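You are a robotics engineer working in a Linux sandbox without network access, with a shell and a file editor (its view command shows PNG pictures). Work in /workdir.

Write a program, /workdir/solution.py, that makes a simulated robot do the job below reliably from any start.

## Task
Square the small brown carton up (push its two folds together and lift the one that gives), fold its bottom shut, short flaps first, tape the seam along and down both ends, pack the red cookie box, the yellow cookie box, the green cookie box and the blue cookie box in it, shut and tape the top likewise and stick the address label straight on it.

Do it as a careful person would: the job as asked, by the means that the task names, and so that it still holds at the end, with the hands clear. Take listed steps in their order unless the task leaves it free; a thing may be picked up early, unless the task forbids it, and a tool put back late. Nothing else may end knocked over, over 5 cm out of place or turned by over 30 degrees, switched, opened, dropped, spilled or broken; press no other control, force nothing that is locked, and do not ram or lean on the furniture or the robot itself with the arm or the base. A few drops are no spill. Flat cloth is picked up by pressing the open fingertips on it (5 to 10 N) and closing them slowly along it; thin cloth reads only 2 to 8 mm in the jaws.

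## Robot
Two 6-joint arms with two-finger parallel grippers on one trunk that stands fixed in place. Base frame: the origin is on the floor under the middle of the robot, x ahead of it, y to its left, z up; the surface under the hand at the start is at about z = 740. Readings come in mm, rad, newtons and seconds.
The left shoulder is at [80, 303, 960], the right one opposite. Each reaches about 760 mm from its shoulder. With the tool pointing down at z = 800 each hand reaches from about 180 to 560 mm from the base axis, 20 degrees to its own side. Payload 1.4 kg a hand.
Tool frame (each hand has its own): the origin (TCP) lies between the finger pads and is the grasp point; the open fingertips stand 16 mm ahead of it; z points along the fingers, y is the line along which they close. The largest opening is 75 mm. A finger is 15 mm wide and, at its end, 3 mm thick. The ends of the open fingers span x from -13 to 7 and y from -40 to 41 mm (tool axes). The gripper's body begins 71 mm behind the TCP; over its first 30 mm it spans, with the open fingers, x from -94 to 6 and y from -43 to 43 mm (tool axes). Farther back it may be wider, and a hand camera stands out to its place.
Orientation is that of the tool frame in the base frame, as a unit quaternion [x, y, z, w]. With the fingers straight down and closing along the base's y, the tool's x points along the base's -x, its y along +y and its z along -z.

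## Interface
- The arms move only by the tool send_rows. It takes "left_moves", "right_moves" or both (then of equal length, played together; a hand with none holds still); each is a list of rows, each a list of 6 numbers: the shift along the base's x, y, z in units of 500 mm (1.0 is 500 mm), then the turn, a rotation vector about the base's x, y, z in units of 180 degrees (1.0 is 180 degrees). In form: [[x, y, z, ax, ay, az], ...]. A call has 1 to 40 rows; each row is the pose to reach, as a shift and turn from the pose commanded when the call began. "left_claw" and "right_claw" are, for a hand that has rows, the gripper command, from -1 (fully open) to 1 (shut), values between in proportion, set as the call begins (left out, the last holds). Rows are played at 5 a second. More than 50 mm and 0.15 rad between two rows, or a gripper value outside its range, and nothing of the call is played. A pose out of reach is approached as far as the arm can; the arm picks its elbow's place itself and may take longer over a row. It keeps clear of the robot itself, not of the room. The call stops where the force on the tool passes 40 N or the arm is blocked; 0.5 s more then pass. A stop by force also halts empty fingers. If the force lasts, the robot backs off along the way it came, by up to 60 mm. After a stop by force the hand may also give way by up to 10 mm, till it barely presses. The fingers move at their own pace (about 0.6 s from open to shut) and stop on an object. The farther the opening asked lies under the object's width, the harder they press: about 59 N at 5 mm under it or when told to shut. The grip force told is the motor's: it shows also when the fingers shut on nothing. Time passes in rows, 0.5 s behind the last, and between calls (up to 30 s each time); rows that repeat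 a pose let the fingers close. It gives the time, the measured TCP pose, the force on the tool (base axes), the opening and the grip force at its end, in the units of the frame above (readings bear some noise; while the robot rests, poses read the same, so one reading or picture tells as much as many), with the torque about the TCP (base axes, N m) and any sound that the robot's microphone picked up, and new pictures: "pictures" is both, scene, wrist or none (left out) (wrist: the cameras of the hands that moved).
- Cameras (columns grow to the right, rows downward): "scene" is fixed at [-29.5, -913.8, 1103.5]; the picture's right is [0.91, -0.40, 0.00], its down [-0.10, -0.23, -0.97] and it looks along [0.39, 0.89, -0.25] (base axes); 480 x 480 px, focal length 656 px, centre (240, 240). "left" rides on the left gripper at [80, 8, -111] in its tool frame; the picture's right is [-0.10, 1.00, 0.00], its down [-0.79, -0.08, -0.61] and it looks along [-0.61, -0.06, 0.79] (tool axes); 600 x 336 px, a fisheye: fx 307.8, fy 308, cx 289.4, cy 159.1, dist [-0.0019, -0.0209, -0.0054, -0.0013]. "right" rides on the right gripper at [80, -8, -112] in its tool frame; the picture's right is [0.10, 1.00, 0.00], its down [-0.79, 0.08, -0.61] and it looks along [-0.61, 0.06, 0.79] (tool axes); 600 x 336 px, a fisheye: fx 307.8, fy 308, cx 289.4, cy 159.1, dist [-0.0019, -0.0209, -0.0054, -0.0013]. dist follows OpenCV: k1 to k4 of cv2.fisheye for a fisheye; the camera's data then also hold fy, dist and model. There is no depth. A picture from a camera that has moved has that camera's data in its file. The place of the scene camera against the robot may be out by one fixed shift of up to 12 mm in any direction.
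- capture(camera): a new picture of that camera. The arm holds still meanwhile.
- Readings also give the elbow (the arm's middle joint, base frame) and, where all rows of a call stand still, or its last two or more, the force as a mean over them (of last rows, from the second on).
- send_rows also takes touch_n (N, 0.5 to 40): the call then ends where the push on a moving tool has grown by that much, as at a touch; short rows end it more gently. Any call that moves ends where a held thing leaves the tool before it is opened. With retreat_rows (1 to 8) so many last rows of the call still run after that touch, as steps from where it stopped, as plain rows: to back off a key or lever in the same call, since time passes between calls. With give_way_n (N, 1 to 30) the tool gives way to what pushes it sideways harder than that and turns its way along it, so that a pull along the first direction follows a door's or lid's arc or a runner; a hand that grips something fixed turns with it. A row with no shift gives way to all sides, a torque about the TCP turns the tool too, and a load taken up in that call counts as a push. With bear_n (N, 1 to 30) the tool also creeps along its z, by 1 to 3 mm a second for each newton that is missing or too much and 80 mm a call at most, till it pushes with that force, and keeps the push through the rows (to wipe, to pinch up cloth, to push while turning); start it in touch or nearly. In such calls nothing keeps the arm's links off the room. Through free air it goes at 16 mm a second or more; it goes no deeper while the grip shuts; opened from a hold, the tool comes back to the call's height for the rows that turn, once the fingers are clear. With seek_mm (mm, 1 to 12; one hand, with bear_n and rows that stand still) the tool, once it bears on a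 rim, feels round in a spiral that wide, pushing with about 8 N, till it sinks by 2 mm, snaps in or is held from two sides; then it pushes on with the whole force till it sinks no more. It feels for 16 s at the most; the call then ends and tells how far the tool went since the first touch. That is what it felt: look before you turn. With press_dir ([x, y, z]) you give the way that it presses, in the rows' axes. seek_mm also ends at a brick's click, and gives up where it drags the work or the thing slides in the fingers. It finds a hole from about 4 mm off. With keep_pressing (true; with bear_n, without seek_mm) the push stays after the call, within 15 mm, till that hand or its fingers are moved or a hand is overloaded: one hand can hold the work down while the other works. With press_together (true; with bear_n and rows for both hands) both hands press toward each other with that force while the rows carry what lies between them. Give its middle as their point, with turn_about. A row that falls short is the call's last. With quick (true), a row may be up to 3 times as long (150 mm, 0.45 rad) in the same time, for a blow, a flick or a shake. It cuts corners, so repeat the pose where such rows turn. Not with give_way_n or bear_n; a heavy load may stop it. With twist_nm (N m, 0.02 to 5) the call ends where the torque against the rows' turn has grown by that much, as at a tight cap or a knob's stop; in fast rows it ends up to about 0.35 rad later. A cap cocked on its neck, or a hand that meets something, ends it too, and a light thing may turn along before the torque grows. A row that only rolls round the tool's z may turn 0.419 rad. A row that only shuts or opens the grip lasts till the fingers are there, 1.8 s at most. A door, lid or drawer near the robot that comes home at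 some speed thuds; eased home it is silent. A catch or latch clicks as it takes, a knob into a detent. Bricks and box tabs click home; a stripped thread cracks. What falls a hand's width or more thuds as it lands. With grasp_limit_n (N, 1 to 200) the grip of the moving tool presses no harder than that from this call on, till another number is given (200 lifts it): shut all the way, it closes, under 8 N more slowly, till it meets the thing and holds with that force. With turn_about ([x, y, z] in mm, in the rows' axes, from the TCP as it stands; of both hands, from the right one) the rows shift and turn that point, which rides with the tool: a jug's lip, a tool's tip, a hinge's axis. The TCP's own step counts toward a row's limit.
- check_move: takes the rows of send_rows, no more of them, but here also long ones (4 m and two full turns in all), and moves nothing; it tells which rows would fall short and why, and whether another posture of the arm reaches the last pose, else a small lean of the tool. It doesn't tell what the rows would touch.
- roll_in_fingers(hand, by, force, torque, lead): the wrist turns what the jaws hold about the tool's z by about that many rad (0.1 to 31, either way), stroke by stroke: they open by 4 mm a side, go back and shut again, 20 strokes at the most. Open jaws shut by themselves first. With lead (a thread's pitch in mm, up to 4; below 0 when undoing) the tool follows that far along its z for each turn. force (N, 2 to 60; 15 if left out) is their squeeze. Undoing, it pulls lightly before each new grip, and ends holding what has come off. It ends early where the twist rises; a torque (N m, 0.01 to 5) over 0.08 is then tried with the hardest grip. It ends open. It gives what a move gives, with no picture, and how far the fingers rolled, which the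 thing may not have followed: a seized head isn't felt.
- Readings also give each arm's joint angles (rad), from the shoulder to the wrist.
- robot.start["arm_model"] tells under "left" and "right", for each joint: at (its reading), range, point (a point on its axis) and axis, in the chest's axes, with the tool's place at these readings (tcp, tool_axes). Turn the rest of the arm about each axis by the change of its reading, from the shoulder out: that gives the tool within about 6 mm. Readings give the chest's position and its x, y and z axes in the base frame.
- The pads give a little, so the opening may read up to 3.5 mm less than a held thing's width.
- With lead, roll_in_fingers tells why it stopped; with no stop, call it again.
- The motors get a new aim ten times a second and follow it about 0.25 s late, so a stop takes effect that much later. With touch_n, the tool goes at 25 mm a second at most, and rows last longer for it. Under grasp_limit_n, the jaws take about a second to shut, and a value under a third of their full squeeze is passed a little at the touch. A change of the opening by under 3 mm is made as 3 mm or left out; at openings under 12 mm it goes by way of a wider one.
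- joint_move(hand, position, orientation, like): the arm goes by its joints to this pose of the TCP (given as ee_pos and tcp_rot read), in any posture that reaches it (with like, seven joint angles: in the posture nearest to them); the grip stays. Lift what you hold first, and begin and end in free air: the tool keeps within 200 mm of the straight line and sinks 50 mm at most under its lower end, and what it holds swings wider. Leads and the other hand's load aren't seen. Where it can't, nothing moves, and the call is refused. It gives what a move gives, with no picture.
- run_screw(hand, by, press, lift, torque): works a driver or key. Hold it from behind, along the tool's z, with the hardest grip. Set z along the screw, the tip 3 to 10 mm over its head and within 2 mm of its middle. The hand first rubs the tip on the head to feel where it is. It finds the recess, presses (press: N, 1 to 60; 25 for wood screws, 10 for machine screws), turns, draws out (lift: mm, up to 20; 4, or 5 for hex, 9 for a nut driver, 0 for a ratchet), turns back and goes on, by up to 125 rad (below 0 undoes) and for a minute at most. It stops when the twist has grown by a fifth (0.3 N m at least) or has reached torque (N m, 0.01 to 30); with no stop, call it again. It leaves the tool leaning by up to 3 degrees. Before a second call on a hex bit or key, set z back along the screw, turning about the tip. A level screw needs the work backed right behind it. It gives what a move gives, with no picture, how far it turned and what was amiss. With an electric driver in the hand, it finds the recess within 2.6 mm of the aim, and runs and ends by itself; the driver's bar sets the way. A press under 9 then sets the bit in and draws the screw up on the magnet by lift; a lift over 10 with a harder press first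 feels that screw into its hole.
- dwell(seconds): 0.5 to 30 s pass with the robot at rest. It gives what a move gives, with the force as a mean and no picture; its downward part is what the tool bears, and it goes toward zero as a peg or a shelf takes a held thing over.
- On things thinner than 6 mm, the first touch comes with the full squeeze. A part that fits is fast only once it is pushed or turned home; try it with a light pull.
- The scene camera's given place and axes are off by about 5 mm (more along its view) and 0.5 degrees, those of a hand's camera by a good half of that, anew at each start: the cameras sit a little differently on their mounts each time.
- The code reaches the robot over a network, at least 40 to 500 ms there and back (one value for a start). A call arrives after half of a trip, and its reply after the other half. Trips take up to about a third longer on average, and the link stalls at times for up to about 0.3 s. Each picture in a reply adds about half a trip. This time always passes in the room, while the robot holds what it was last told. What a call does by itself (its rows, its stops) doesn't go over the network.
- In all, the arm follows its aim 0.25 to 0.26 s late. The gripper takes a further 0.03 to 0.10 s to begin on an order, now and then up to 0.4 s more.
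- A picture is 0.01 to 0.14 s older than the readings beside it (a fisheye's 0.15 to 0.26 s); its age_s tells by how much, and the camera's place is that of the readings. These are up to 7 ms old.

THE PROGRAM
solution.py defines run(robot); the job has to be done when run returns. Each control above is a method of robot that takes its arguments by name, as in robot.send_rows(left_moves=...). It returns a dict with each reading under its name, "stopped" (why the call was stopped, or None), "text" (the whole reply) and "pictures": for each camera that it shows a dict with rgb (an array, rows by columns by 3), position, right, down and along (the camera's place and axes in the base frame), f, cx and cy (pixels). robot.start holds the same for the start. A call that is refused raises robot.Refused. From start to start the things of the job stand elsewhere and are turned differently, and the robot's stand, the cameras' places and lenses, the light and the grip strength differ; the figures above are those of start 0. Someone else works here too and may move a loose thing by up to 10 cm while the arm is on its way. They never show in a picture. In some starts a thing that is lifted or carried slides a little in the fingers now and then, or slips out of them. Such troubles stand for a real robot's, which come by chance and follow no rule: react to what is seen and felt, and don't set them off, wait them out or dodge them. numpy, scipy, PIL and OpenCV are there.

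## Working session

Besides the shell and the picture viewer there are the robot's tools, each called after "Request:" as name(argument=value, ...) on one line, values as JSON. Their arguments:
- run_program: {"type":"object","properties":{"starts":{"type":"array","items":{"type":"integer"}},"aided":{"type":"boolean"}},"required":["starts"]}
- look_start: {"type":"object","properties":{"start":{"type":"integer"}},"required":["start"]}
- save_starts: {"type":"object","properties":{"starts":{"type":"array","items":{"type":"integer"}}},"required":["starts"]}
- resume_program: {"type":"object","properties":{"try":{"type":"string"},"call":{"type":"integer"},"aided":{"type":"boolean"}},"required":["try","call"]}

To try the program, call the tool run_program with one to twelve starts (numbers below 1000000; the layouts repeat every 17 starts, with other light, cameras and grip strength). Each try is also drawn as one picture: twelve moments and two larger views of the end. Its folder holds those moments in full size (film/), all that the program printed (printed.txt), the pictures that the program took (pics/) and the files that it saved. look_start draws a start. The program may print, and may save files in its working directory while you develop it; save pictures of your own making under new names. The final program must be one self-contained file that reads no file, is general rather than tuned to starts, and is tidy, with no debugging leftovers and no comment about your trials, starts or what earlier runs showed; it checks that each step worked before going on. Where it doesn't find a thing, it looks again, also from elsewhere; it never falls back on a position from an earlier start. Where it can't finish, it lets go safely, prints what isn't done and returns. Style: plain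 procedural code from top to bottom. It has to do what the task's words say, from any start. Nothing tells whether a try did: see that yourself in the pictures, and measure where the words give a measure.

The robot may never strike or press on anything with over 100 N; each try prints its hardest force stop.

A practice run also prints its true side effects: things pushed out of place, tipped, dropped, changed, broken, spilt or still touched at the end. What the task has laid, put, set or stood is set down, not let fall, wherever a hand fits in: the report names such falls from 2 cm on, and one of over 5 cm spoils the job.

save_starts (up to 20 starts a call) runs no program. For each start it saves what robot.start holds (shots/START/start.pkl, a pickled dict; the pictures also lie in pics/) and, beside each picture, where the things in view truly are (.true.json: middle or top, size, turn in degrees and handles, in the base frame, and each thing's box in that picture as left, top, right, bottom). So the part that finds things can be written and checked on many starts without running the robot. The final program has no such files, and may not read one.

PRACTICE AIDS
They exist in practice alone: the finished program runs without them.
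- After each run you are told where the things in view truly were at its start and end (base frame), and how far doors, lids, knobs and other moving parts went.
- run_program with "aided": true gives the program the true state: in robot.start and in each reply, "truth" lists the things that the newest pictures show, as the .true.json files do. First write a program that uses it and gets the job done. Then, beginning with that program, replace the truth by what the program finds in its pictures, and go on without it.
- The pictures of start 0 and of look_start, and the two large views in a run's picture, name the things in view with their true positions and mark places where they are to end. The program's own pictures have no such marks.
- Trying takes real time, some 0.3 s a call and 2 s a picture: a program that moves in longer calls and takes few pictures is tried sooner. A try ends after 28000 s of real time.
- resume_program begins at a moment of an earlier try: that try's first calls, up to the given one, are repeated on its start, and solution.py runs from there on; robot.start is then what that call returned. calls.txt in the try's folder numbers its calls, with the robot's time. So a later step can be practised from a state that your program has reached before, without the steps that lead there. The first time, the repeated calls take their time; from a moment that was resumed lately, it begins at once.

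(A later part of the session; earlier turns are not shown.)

```bash
cd /workdir && cat dev/dev.py; cat tools/folds.py | head -40; df -h /workdir | tail -1
```

```text
import pickle, base64, zlib, time, traceback
np.set_printoptions(precision=1, suppress=True, linewidth=190)
DEV = dict(n=0, T={}, now={}, off=False, fits=[], opt=OPTIONS, resume=RESUME_DATA, saved={}, low={}, views=[], nfit=0)
def fmt(a): return ('%.1f' % a if abs(a) >= 2 else '%.2f' % a) if isinstance(a, (float, np.floating)) else ' '.join(str(a).split()).replace('[ ', '[')
def log(*a):
    s = '#%d ' % DEV['n'] + ' '.join(map(fmt, a))
    if DEV['off']: print(s)
    else: open('log.txt', 'a').write(s + '\n')
def why(h, q, w=None):
    names = list(SOLID) + ['arm']; g = {k: round(float(clearance(h, q, w, [x for x in names if x != k]))) for k in names}
    return {k: v for k, v in sorted(g.items(), key=lambda x: x[1])[:2]}
def watch(h, pose):
    s = slack(h, pose)
    if s < min(3, DEV['low'].get(h, (9,))[0]): DEV['low'][h] = (s, np.degrees(joints(h, pose)).round())
def show_fit(views, boxes, found):
    ims = []
    for v, (m, e, n, _) in list(zip(views, found))[-(99 if DEV['off'] else 4):]:
        im = v['rgb'].copy(); im[v['open'] < .5] //= 2
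        for p in e: cv2.circle(im, np.round(p).astype(int).tolist(), 2, (255, 0, 255), -1)
        for p in pixels(v, mark_points(boxes, m)[0]): cv2.circle(im, np.round(p).astype(int).tolist(), 1, (0, 255, 0), -1)
        ims.append(im)
    DEV['fits'] = ims
    if not DEV['off'] and ims:
        DEV['nfit'] += 1; cv2.imwrite('fit%03d_%02d.jpg' % (DEV['n'], DEV['nfit'] % 100), np.hstack(ims)[..., ::-1])
def _note(r):
    if r.get('truth') is not None:
        DEV['now'] = {t['name'].replace('small brown carton', 'c').replace(' cookie box', '').replace('red tape ', '').replace('address ', '').strip(): {k: v for k, v in t.items() if k != 'box'} for t in r['truth']}; DEV['T'].update(DEV['now'])
_ask = ask
def keep(): DEV['saved'][-DEV['n'] - 1] = zlib.compress(pickle.dumps(dict(STORES(), n=DEV['n'], T=DEV['T'], step=DEV.get('step'))))
def ask(control, **a):
    if not DEV['off']: keep()
    r = _ask(control, **a); DEV['n'] += 1; _note(r)
    odd = [k + ': ' + str(r[k]) for k in r if not k.startswith(('left_', 'right_', 'chest', 'left joints', 'right joints', 'stop')) and k not in ('t', 'text', 'pictures', 'truth', 'taken')]
    if control == 'check_move': log('?', r['text'][:110])
    elif odd or r['stopped']: log('!', r['stopped'] or '', *odd)
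    for h, v in DEV['low'].items(): log('low slack', h, *v)
    DEV['low'] = {}
    return r
_develop = develop
def develop(hand, picture):
    if not DEV['off']: DEV['views'].append((DEV['n'], hand, dict(picture, rgb=cv2.imencode('.png', picture['rgb'])[1]), {k: v for k, v in NOW.items() if k not in ('pictures', 'truth', 'text', 'arm_model', 'view')}, dict(DEV['T'])))
    return _develop(hand, picture)
def truth(name):
    t = DEV['T'].get(name)
    return t and '%s%s y%s t%s' % ('' if name in DEV['now'] else '(old)', vec(*t['centre']), t.get('yaw'), t.get('tilt'))
STORES = lambda: {k: v for k, v in globals().items() if k in ('ARM', 'PLACE', 'SOLID', 'CARTON', 'GUN', 'ROOM')}
def run(robot):
    begin(robot); _note(robot.start); first = 0
    if DEV['resume']:
        st = pickle.loads(zlib.decompress(base64.b64decode(DEV['resume'])))
        for k, v in STORES().items(): v.clear(); v.update(st.get(k, {}))
        if 'carton' in PLACE: set_carton()
        DEV['n'] = st['n']; DEV['T'] = {**st['T'], **DEV['T']}; first = DEV['opt'].get('first', st['step'])
    try:
        for k in range(first, len(STEPS) + 1):
            DEV['step'] = k; DEV['saved'][k] = pickle.dumps(dict(STORES(), n=DEV['n'], T=DEV['T'], step=k))
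            if k == len(STEPS) or k == DEV['opt'].get('stop'): print('OK to', k, '#', DEV['n']); break
            log('==', k, STEPS[k][0], 't %.0f cpu %.0f' % (NOW['t'], time.process_time())); STEPS[k][1](*STEPS[k][2:])
        if 'probe' in globals(): probe()
    except Exception as e:
        log(repr(e) + str([(f.name, f.line[:40]) for f in traceback.extract_tb(e.__traceback__)][:0:-1]) if not isinstance(e, RuntimeError) else 'FAIL %s %s' % (e, [f.name for f in traceback.extract_tb(e.__traceback__)][1:])); print('FAIL', k, '#', DEV['n'], str(e)[:100])
    keep(); pickle.dump((DEV['saved'], DEV['views'], STORES()), open('state.pkl', 'wb'))
def tplace(name):
    T = DEV['T']
    if name == 'flat':
        if 'c' not in T: return None
        p = vec(*T['c']['centre'][:2], T['c']['yaw']); return vec(*spot(p, 75)[:2], p[2])
    if name == 'carton': return tcarton() and vec(*tcarton()[0][:2], tcarton()[1])
    t = T.get({'leaflet': 'carton leaflet'}.get(name, name))
    return t and vec(*t['centre'][:2], t['yaw'] + 90 * (name in ('label', 'leaflet')))
def miss(name, place):
    t = tplace(name)
    if t is None: return ''
    d = place[:3] - t; d[2] = wrap(d[2], 180 if name in COOKIES + ('carton',) else 360); return 'miss ' + fmt(d)
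def tcarton():
    T = DEV['T']
    if 'c left wall' not in T or 'c right wall' not in T: return None
    a, b = vec(*T['c left wall']['centre']), vec(*T['c right wall']['centre']); return (a + b) / 2, yaw_of(b - a)
def state(tag='', hands=HANDS):
    T = DEV['now']; o = []
    for h in hands:
        d = where(h)[0] + 16 * where(h)[1][:, 2] - aim(h)[0] - 16 * aim(h)[1][:, 2]
        o.append('%s d%s F%s w%.0f' % (h[0], fmt(d.round().astype(int)), fmt(np.round(NOW[h + '_ft_force']).astype(int)), opening(h)))
    if 'c left wall' in T and 'c right wall' in T: o.append('mid %s y%.0f' % (fmt(tcarton()[0].round().astype(int)), tcarton()[1]))
    if 'c' in T: o.append('t%s' % T['c']['tilt'])
    w = [T[k]['now'] if k != 'c back wall' else 180 - T[k]['now'] for k in ('c left wall', 'c right wall', 'c back wall') if k in T]
    if w: o.append('th%.0f' % w[0])
    o += [k.split()[1][0].upper() + k.split()[2][0] + '%.0f' % T[k]['now'] for k in sorted(T) if 'flap' in k and abs(T[k]['now']) > 2.5 and (abs(T[k]['now'] - 90) > 2.5 or CARTON.get('rim') == 175 or 'top' in k)]
    if not DEV.get('dry'): log(tag, *o)
def gunstate(tag=''):
    if DEV.get('dry'): return
    p, R = where('right'); G = R @ GUN['grip'][1].T; o = p - G @ GUN['grip'][0]; t = DEV['now'].get('gun'); c = DEV['T']['c inside']
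    F = rz(c['yaw'] + 180 * (abs(wrap(c['yaw'] + 90)) < 90)); r = (o + G @ ROLLER - vec(*c['top'][:2], TABLE + CARTON['rim'] + 3)) @ F
    m = tcarton(); T = DEV['now']
    log(tag, 'rol', r.round().astype(int), 'e%.0f ln%.0f y%.0f' % (np.degrees(np.arctan2(-G[2, 0], -G[:, 0] @ F[:, 0])), np.degrees(np.arcsin(G[2, 2])), wrap(yaw_of(G[:, 2] @ F) - 90, 180)),
        'g', t and ((vec(*t['centre']) - o) @ G).round().astype(int), 'F', np.round(NOW['right_ft_force']).astype(int), 'c', m[0][:2].round().astype(int), round(m[1]),
        *[k.split()[1][0].upper() + k.split()[2][0] + '%.0f' % T[k]['now'] for k in sorted(T) if 'flap' in k and abs(T[k]['now']) > 2.5 and abs(T[k]['now'] - 90) > 2.5])
import sys,re
for t in sys.argv[2:]:
    o='';r=None;k=0
    for l in open(f'/workdir/runs/{t}/log.txt'):
        m=re.match(r'#\d+ r ([\d.]+)',l)
        if m: r=float(m[1]); continue
        m=re.match(r'#(\d+) \((\d+), (-?\d+), (\d+)\) l',l)
        if m and r:
            if not o or int(m[1])>last+3:
                if o and (k-1)%3 in eval(sys.argv[1]): print(o)
                name=['Rb','Lb','Fb','Rt','Lt','Bt'][k%6]; k+=1; o=t[4:]+' '+name+':'
            last=int(m[1]); tr=re.search(name+r'(-?\d+)',l)
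            o+=' %s/%s/%s r%.0f T%s |'%(m[2],m[3],tr and tr[1],r,m[4]); r=None
    if o and (k-1)%3 in eval(sys.argv[1]): print(o)
/dev/vda        252G  3.3G   78G   4% /
```

```bash
cd /workdir && cat dev/sim.py dev/stubs.py dev/off.py | cut -c1-260
```

```text
# kinematic dry run: python3 dev/sim.py LAYOUTS SEEDS [first step] ; reports planning failures and brushes with foreign things
import os; os.environ['OMP_NUM_THREADS']=os.environ['OPENBLAS_NUM_THREADS']='1'
exec(open('/workdir/dev/off.py').read())
sys.path.insert(0,'/workdir/tools'); from lay import layout
K={0:((336,10,260),(644,86,0),(442,-260,20)),1:((410,12,269),(756,-2,5),0),3:((329,1,274),(672,10,5),(358,-278,15)),4:((440,-45,259),(812,-130,5),0),5:((408,51,296),(752,158,5),0),
6:((435,70,273),(696,162,10),0),7:((276,22,265),(672,-30,5),0),8:((391,99,96),(800,-38,5),0),9:((276,77,291),(704,126,0),0),10:((264,9,274),(628,-14,10),0),13:((299,-49,267),(636,-74,0),0),
16:((455,9,265),(840,-70,0),(485,-319,7)),11:(0,(750,0,0),0),12:((440,30,270),(790,0,5),0),14:(0,(680,0,5),(380,-250,10)),15:((420,0,178),(780,0,5),0),2:((230,250,315),(567,513,45),0)}
if os.path.exists('/workdir/dev/K.py'): exec(open('/workdir/dev/K.py').read())
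OUT=[]; dice=None
def world(s,seed):
    global dice
    dice=np.random.default_rng(s*1000+seed); setup(); T=layout(s); f,l,g=K[s]
    def t(k,d=0): return (*T[k]['centre'][:2],T[k]['yaw']+d)
    P=dict(flat=f or (*spot(t('small brown carton'),75)[:2],t('small brown carton')[2]),leaflet=l,gun=g or t('red tape gun'),label=t('address label',90),**{c:t(c+' cookie box') for c in COOKIES})
    base=dice.normal(0,15,2)*(seed>0)
    for k,p in P.items(): put(k,vec(*p)+(*base,0))
    for k in P if seed else ():
        p=PLACE[k]
        def gap():
            pts=mark_points(SOLID[k],edge_marks(SOLID[k]))[0]; return min(box_distance(pts,b).min() for b in around(k) if b is not SOLID['trunk'][0])
        g0=gap()
        for _ in range(30):
            put(k,p+dice.normal(0,1,3)*((25,25,60) if k in COOKIES else (10,30,2) if k=='leaflet' else (15,15,5)))
            if gap()>=min(12,g0) and g0>0: break
        else: put(k,p)
    SOLID['wall']=[block((0,0,0),(0,800*s,500),(3000,400,1000)) for s in (1,-1)]
    mark_table()
    for h in HANDS: ARM[h].update(aim=home(h)+(0,),sent=home(h)+(0,))
def stack(): return [f.name for f in traceback.extract_stack() if '/m/' in f.filename]
OWN=dict(take_cookie=COOKIES,rearrange=COOKIES,draw_nearer=COOKIES,grasp_gun=('gun',),drag_gun=('gun',),leave_gun=('gun',),take_gun=('gun',),put_gun_down=('gun',),peel_label=('label',))
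class Sim:
    def check_move(self,**a): DEV['track']={}; return dict(stopped=None,text='')
    def send_rows(self,**a):
        st=stack(); r={k:v for k,v in NOW.items() if k.startswith(('left_','right_','t'))}; r.update(stopped=None,text='',heard='rip snap'); r.pop('truth',0)
        for h in HANDS:
            if h+'_moves' in a:
                p,R,_=ARM[h]['sent']; row=np.array(a[h+'_moves'][-1]); p=p+row[:3]*500; R=rotation(row[3:]*np.pi)@R
                r[h+'_ee_pos']=p; r[h+'_tcp_rot']=Rotation.from_matrix(R).as_quat()
                if h in DEV['track']: r[h+'_joint angles']=np.insert(joints(h,DEV['track'][h][-1]),2,0)
            if h+'_claw' in a: r[h+'_opening']=max((1-a[h+'_claw'])*37.5,54 if 'take_cookie' in st else 22 if 'grasp_gun' in st else 2)
        for h,L in DEV['track'].items():
            q=np.array([joints(h,p) for p in L]); w=r[h+'_opening']; names=list(SOLID)+['arm']; free='travel' in st
            own=() if free else ('flat','carton','table')+sum((OWN.get(f,()) for f in st),())
            g={k:round(float(clearance(h,q,w,[x for x in names if x!=k]).min())) for k in SOLID if k not in own}
            g={k:v for k,v in g.items() if v<THR}; m=np.degrees(np.minimum(q-LOW,HIGH-q).min(0))
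            if len(g)>4: g={'self':min(g.values())}
            if m.min()<0: g['J%d'%(m.argmin()+1)]=round(m.min())
            if g: OUT.append('%s%s %s %s'%([f for f in st if f not in('go','move','ask','travel','shift','grip')][-1],'*'*free,h[0],','.join('%s=%d'%x for x in g.items())))
        DEV['track']={}
        return r
THR=int(os.environ.get('THR',2)); VERB=os.environ.get('V')
def watch(h,pose): DEV['track'].setdefault(h,[]).append(pose)
def log(*a):
    if VERB and a[0] not in('   r','!','?') or a[0] in('NO WAY','REACH'): OUT.append(' '.join(map(fmt,a)))
def look(hand): return {'hand':hand}
def confirm(name,views,place): put(name,place[:3]+dice.normal(0,1,3)*(2,2,.7)); return True
def find(name,views,*a): return confirm(name,views,PLACE[name])
def fit(views,colour,shape,start,*a): return vec(*start),1
def locate(views,pattern,centre,*a): return vec(*centre[:2],0),1
def share_of(*a,**k): return 1
_fold=fold_shut
def fold_shut():
    _fold(); set_carton(PLACE['carton']+dice.normal(0,1,3)*(2,2,1))
STEPS=[(n,fold_shut if f is _fold else f) for n,f in STEPS]
if os.path.exists('/workdir/dev/stubs.py'): exec(open('/workdir/dev/stubs.py').read())
def one(a):
    OUT.clear(); world(*a); ROBOT['link']=Sim(); DEV.update(dry=True,track={},n=0); t=time.time()
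    for h in HANDS: NOW[h+'_joint angles']=np.insert(joints(h,aim(h)),2,0)
    try:
        for k,(_,f) in list(enumerate(STEPS))[1:int(os.environ.get('STOP',99))]: f()
        res='ok'
    except RuntimeError as e: res='FAIL %d %s %s'%(k,e,[f.name for f in traceback.extract_tb(e.__traceback__)][2:4])
    return '%d.%d %s n%d %.0fs | %s'%(*a,res,DEV['n'],time.time()-t,('\n   ' if VERB else '; ').join(dict.fromkeys(OUT)))
if __name__=='__main__':
    import multiprocessing as mp
    with mp.Pool(2) as p:
        for r in p.imap(one,[(s,k) for s in eval(sys.argv[1]) for k in eval(sys.argv[2])]): print(r if VERB else r[:330],flush=True)
def check_tape(): sight_carton('left'); make_way('left')
def look(hand): NOW['view']={'hand':hand}; return NOW['view']
# offline use: exec(open('/workdir/dev/off.py').read())
import glob,pickle,time,sys,os
for _f in sorted(glob.glob('/workdir/m/*.py')): exec(compile(open(_f).read(),_f,'exec'))
np.set_printoptions(precision=1, suppress=True, linewidth=190)
exec(compile(open('/workdir/dev/dev.py').read().replace('RESUME_DATA','None').replace('OPTIONS','{}'),'dev.py','exec'))
DEV['off']=True
class _R: pass
def setup(s=0):
    r=_R(); r.start=pickle.load(open(f'/workdir/shots/{s}/start.pkl','rb')); begin(r)
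setup()
def mont(ims,c=2,s=1,out='/workdir/view/a.png'):
    ims=[cv2.resize(np.ascontiguousarray(i if i.ndim==3 else np.dstack([np.clip(i*255,0,255)]*3)).astype(np.uint8),None,fx=s,fy=s,interpolation=cv2.INTER_AREA) for i in ims]
    ims+=[ims[0]*0]*(-len(ims)%c)
    cv2.imwrite(out,np.vstack([np.hstack(ims[i:i+c]) for i in range(0,len(ims),c)])[...,::-1])
def dq(h,pose): return np.degrees(joints(h,pose)).round()
def load(t,lo=0,hi=1e9,step=None,call=None):
    saved,raw,st=pickle.load(open(glob.glob(f'/workdir/runs/{t}/state.pkl')[-1],'rb'))
    if step is not None: st=pickle.loads(saved[step])
    if call is not None: st=pickle.loads(zlib.decompress(saved[-1-call]))
    DEV['T']=st.get('T',{})
    for k,v in STORES().items(): v.clear(); v.update(st.get(k,{}))
    if 'carton' in PLACE: set_carton()
    out=[]
    for n,h,p,now,T in raw:
        if lo<=n<=hi:
            NOW.update(now); v=develop(h,dict(p,rgb=cv2.imdecode(p['rgb'],1))); v.update(n=n,T=T); out.append(v); DEV['T']=T
    return out
class Dry:
    "a robot that does exactly what it is told"
    def send_rows(self,**a):
        r={k:v for k,v in NOW.items() if k.startswith(('left_','right_','t'))}; r.update(stopped=None,text='')
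        for h in HANDS:
            if h+'_moves' in a:
                p,R,_=ARM[h]['sent']; row=np.array(a[h+'_moves'][-1]); p=p+row[:3]*500; R=rotation(row[3:]*np.pi)@R
                r[h+'_ee_pos']=p; r[h+'_tcp_rot']=Rotation.from_matrix(R).as_quat()
                if h in DEV['lastpose']: r[h+'_joint angles']=np.insert(joints(h,DEV['lastpose'][h]),2,0)
            if h+'_claw' in a: r[h+'_opening']=max((1-a[h+'_claw'])*37.5,DEV.get('held',2))
        o=[]
        for h,L in DEV['track'].items():
            q=np.array([joints(h,p) for p in L]); w=r[h+'_opening']; names=list(SOLID)+['arm']
            g={k:round(float(clearance(h,q,w,[x for x in names if x!=k]).min())) for k in names}
            if len(DEV['track'])==2: g['arm']=round(min(float(ball_gap(*[np.concatenate(body(k,joints(k,DEV['track'][k][i]),r[k+'_opening'])) for k in HANDS]))-25 for i in range(len(L))))
            m=np.degrees(np.minimum(q-LOW,HIGH-q).min(0)); g={k:v for k,v in g.items() if v<DEV.get('thr',15) and k not in DEV.get('mute',())}
            if m.min()<DEV.get('sthr',12) or g: o.append('%s J%d:%.0f %s'%(h[0],m.argmin()+1,m.min(),' '.join('%s=%d'%x for x in g.items())))
        DEV['track']={}
        if o:
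            f=[f for f in traceback.extract_stack() if '/m/' in f.filename and 'b_arm' not in f.filename]
            print('  ',f and '%s:%d'%(f[-1].name,f[-1].lineno),' | '.join(o))
        return r
def dry(**k):
    global watch
    ROBOT['link']=Dry(); DEV.update(dry=True,track={},lastpose={},**k)
    def watch(h,pose): DEV['track'].setdefault(h,[]).append(pose); DEV['lastpose'][h]=pose
    for h in HANDS: NOW[h+'_joint angles']=np.insert(joints(h,aim(h)),2,0)
def scene(s,leaf=(680,50,0)):
    sys.path.insert(0,'/workdir/tools'); from lay import layout
    setup(); T=layout(s)
    for c in COOKIES: t=T[c+' cookie box']; put(c,(*t['centre'][:2],t['yaw']))
    t=T.get('red tape gun',dict(centre=(400,-270),yaw=8)); put('gun',(*t['centre'][:2],t['yaw'])); GUN['home']=PLACE['gun']
    t=T['address label']; put('label',(*t['centre'][:2],t['yaw']+90)); put('leaflet',leaf)
    t=T.get('small brown carton',dict(centre=(430,80),yaw=-90)); put('flat',(*spot((*t['centre'][:2],t['yaw']),75)[:2],t['yaw']))
    SOLID['wall']=[block((0,0,0),(0,800*s,500),(3000,400,1000)) for s in (1,-1)]
    mark_table()
    for h in HANDS: ARM[h].update(aim=home(h)+(0,),sent=home(h)+(0,))
```

```bash
cd /workdir && python3 tools/folds.py "[0,1,2]" 120_start9 120_start10 120_start13 120_start8 | cut -c1-330
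```

```text
start9 Rb: 0/15/10 r48 T190 | 35/22/20 r49 T131 | 42/39/37 r48 T183 | 59/58/56 r46 T195 | 78/79/78 r44 T200 | 90/96/95 r42 T195 |
start9 Lb: 0/16/5 r51 T190 | 36/28/16 r52 T127 | 48/42/32 r54 T160 | 62/61/54 r56 T184 | 81/72/68 r54 T189 | 90/92/92 r50 T223 |
start9 Fb: 0/20/13 r50 T290 | 40/20/14 r45 T211 | 40/36/30 r47 T290 | 56/55/52 r47 T308 | 75/81/81 r45 T311 | 90/89/90 r41 T288 |
start9 Rt: 0/12/11 r45 T190 | 32/22/22 r45 T142 | 42/36/34 r45 T180 | 56/55/52 r45 T203 | 75/78/76 r44 T209 | 90/91/88 r42 T197 |
start9 Lt: 0/14/8 r50 T190 | 34/26/20 r50 T133 | 46/43/37 r52 T163 | 63/56/50 r51 T176 | 76/65/59 r51 T205 | 85/69/63 r51 T251 | 89/74/68 r49 T316 | 90/77/71 r49 T378 | 90/80/74 r49 T431 |
start9 Bt: 0/24/12 r53 T290 | 44/26/14 r40 T193 | 46/40/27 r43 T264 | 60/60/51 r44 T289 | 80/81/77 r43 T288 | 90/93/90 r42 T286 |
start10 Rb: 0/14/9 r50 T190 | 34/25/21 r51 T133 | 45/40/36 r51 T170 | 60/58/55 r50 T190 | 78/78/76 r49 T196 | 90/92/90 r48 T195 |
start10 Lb: 0/17/5 r52 T190 | 37/28/15 r51 T121 | 48/44/32 r54 T158 | 64/62/54 r55 T176 | 82/72/66 r53 T185 | 90/92/92 r51 T225 |
start10 Fb: 0/21/12 r49 T290 | 41/19/11 r39 T205 | 39/32/21 r40 T293 | 52/48/40 r42 T322 | 68/71/68 r40 T339 | 90/90/90 r36 T327 |
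start10 Rt: 0/14/10 r48 T190 | 34/25/22 r47 T134 | 45/42/38 r48 T170 | 62/60/56 r47 T181 | 80/83/79 r47 T191 | 90/92/87 r45 T177 |
start10 Lt: 0/13/7 r52 T190 | 33/27/20 r53 T137 | 47/42/36 r54 T162 | 62/60/54 r54 T180 | 80/71/65 r54 T189 | 90/75/69 r52 T224 | 90/76/70 r52 T282 | 90/78/72 r52 T340 | 90/79/73 r51 T387 |
start10 Bt: 0/22/8 r51 T290 | 42/25/10 r40 T201 | 45/31/13 r40 T270 | 51/44/20 r31 T325 | 64/70/10 r14 T354 | 90/162/8 r21 T331 |
start13 Rb: 0/15/10 r48 T190 | 35/24/21 r50 T129 | 44/40/37 r50 T174 | 60/59/57 r48 T191 | 79/81/81 r47 T195 | 90/94/94 r44 T185 |
start13 Lb: 0/17/7 r51 T190 | 37/26/16 r50 T121 | 46/41/31 r53 T165 | 61/58/51 r54 T183 | 78/79/76 r54 T196 | 90/90/89 r51 T193 |
start13 Fb: 0/20/12 r49 T290 | 40/20/13 r45 T211 | 40/35/27 r47 T290 | 55/53/48 r46 T310 | 73/76/76 r44 T320 | 90/90/90 r39 T308 |
start13 Rt: 0/12/9 r48 T190 | 32/23/22 r48 T143 | 43/39/38 r47 T179 | 59/58/56 r47 T194 | 78/82/79 r45 T196 | 90/91/88 r44 T181 |
start13 Lt: 0/13/8 r50 T190 | 33/26/20 r50 T137 | 46/41/36 r51 T166 | 61/60/55 r51 T184 | 80/75/70 r51 T189 | 90/84/79 r48 T211 | 90/85/81 r48 T235 |
start13 Bt: 0/23/8 r52 T290 | 43/23/9 r40 T199 | 43/33/15 r40 T278 | 53/47/32 r43 T319 | 67/69/60 r44 T344 | 89/93/90 r41 T337 |
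start8 Rb: 0/15/10 r49 T190 | 35/23/22 r50 T130 | 43/41/38 r50 T177 | 61/60/57 r48 T185 | 80/82/81 r46 T191 | 90/95/93 r44 T184 |
start8 Lb: 0/16/6 r50 T190 | 36/26/16 r50 T125 | 46/42/34 r52 T166 | 62/59/54 r53 T183 | 79/80/79 r52 T195 | 90/91/94 r48 T192 |
start8 Fb: 0/17/14 r48 T290 | 37/17/15 r46 T222 | 37/35/34 r47 T303 | 55/54/56 r44 T311 | 74/79/84 r41 T316 | 90/85/90 r38 T296 | 90/85/90 r38 T317 |
start8 Rt: 0/10/11 r47 T190 | 30/20/21 r47 T149 | 40/33/34 r46 T187 | 53/49/49 r45 T216 | 69/70/68 r43 T230 | 90/98/93 r41 T227 |
start8 Lt: 0/14/9 r50 T190 | 34/26/21 r51 T133 | 46/38/33 r52 T163 | 58/44/40 r52 T195 | 64/53/49 r51 T250 | 73/57/54 r51 T295 | 77/64/60 r50 T359 | 84/75/72 r49 T412 | 90/75/73 r46 T449 | 90/75/74 r47 T500 | 90/77/75 r46 T500 |
start8 Bt: 0/18/9 r50 T290 | 38/23/16 r50 T220 | 43/26/17 r36 T279 | 46/35/26 r37 T348 | 55/53/47 r39 T392 | 73/77/76 r37 T398 | 90/86/87 r32 T383 |
```

```bash
cd /workdir && grep -n "== 1[01]" runs/120_start10/log.txt; awk '/== 10/,/== 11/' runs/120_start10/log.txt | grep -v " r [0-9]" | cut -c1-175 | tail -32
```

```text
207:#349 == 10 folding the top shut t 738 cpu 45
272:#422 == 11 taking the tape gun again t 862 cpu 48
#374 (62, 60, 181) l d[-3 0 -1] F[-1 1 6] w2 r d[-3 -5 -3] F[0 -2 4] w75 mid [414 -16 791] y-87 t90 th87 Rt56
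#375 (80, 83, 191) l d[-2 0 -1] F[0 0 6] w2 r d[-4 -2 -4] F[-2 -1 3] w75 mid [414 -16 791] y-87 t90 th87 Rt79
#376 (90, 92, 177) l d[-2 1 -1] F[-1 0 7] w2 r d[-4 -3 -2] F[1 0 4] w75 mid [414 -16 791] y-87 t90 th87 Rt87
#379 over l d[-3 2 -1] F[-1 -3 5] w2 r d[-5 -5 -4] F[-1 2 1] w14 mid [414 -16 791] y-87 t90 th87 Rt132
#381 left it l d[-3 0 -1] F[0 0 3] w2 r d[1 -1 0] F[-2 0 -1] w15 mid [414 -16 791] y-87 t90 th87 Rt74
#384 holds l d[-3 0 -1] F[-1 0 1] w2 r d[0 -1 0] F[0 0 0] w2 mid [414 -16 791] y-87 t90 th87 Rt74
#389 (0, 13, 190) l d[0 -10 5] F[-2 3 -2] w75 r d[0 0 0] F[1 -3 4] w2 mid [414 -16 791] y-87 t90 th87 Lt7 Rt74
#390 (33, 27, 137) l d[0 4 2] F[-1 4 2] w75 r d[0 -1 0] F[0 0 4] w2 mid [414 -16 791] y-87 t90 th87 Lt20 Rt74
#391 (47, 42, 162) l d[0 4 2] F[-1 4 2] w75 r d[0 -1 0] F[-1 0 2] w2 mid [414 -16 791] y-87 t90 th87 Lt36 Rt74
#392 (62, 60, 180) l d[0 1 2] F[0 0 4] w75 r d[0 -1 0] F[0 0 3] w2 mid [414 -16 791] y-87 t90 th87 Lt54 Rt74
#393 (80, 71, 189) l d[0 -1 8] F[-1 0 8] w75 r d[0 -1 0] F[1 1 4] w2 mid [414 -16 791] y-87 t90 th87 Lt65 Rt74
#394 (90, 75, 224) l d[1 -2 13] F[-2 1 13] w75 r d[1 -2 0] F[0 2 3] w2 mid [414 -16 791] y-87 t90 th87 Lt69 Rt74
#395 (90, 76, 282) l d[1 -1 13] F[-3 0 11] w75 r d[1 -2 0] F[0 2 4] w2 mid [414 -16 791] y-87 t90 th87 Lt70 Rt74
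#396 (90, 78, 340) l d[0 -2 11] F[-4 2 13] w74 r d[1 -2 0] F[1 0 4] w2 mid [414 -16 791] y-87 t90 th87 Lt72 Rt74
#397 (90, 79, 387) l d[0 -1 10] F[-1 1 12] w74 r d[1 -2 0] F[-1 2 3] w2 mid [414 -16 791] y-87 t90 th87 Lt73 Rt74
#400 over l d[2 0 3] F[0 -3 2] w15 r d[2 -5 -1] F[0 1 5] w2 t90 th88 Lt127 Rt74
#402 left it l d[-1 0 1] F[0 0 -1] w15 r d[0 -1 0] F[0 -2 3] w2 mid [414 -16 791] y-87 t90 th88 Lt85 Rt74
#404 pressed l d[-4 2 1] F[0 0 3] w75 r d[0 -1 0] F[0 -1 3] w2 mid [414 -16 791] y-87 t90 th88 Lt89 Rt90
#405 25 l d[-4 2 1] F[1 0 3] w75 r d[-1 -1 -1] F[1 0 3] w2 mid [414 -16 791] y-87 t90 th88 Ft25 Lt89 Rt90
#406 58 l d[-4 2 1] F[0 0 2] w75 r d[-1 -1 -3] F[0 -1 3] w2 mid [414 -16 791] y-87 t90 th88 Ft56 Lt89 Rt90
#410 (0, 22, 290) l d[6 6 3] F[-7 2 0] w75 r d[-10 4 -5] F[5 -2 2] w2 mid [406 -13 791] y-86 t90 th88 Bt8 Ft58 Lt89 Rt86
#411 (42, 25, 201) l d[-10 3 -7] F[-5 1 2] w75 r d[-4 2 -4] F[2 1 0] w2 mid [412 -14 791] y-87 t90 th88 Bt10 Ft51 Lt89 Rt87
#412 (45, 31, 270) l d[-13 2 -7] F[-9 3 5] w75 r d[-2 0 -4] F[4 -1 0] w2 mid [418 -15 791] y-89 t90 th88 Bt13 Ft50 Lt89 Rt87
#413 (51, 44, 325) l d[-18 4 -16] F[-7 1 4] w75 r d[0 -1 -4] F[3 0 1] w2 mid [420 -16 791] y-89 t90 th88 Bt20 Ft49 Lt89 Rt87
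#414 (64, 70, 354) l d[-25 7 -23] F[-5 -1 3] w75 r d[4 -4 -4] F[4 0 1] w2 mid [426 -18 791] y-91 t90 th88 Bt10 Ft49 Lt89 Rt86
#415 (90, 162, 331) l d[-35 15 -26] F[-5 1 9] w75 r d[5 -7 -5] F[2 2 2] w2 mid [426 -20 791] y-91 t90 th88 Bt8 Ft56 Lt89 Rt86
#417 right off l d[-27 17 -32] F[-1 0 2] w75 r d[0 1 0] F[0 1 -1] w14 mid [420 -37 791] y-103 t90 th88 Bt7 Ft32 Lt88 Rt84
#418 12 l d[-33 22 -19] F[-5 2 8] w70 r d[0 1 0] F[-1 0 0] w14 mid [428 -36 791] y-107 t90 th88 Bt7 Ft32 Lt88 Rt83
#419 5 l d[-27 18 -12] F[-5 2 13] w62 r d[0 1 0] F[0 1 -2] w14 mid [427 -36 791] y-107 t90 th88 Bt7 Ft32 Lt93 Rt83
#420 0 l d[-22 14 -8] F[-5 3 18] w56 r d[0 1 0] F[1 0 -1] w14 mid [427 -36 791] y-107 t90 th88 Bt7 Ft32 Lt98 Rt83
#422 carton [414.7 -32.9 -95.2 -2.8] 0.43 miss [-12.3 3.6 11.9]
#422 == 11 taking the tape gun again t 862 cpu 48
```

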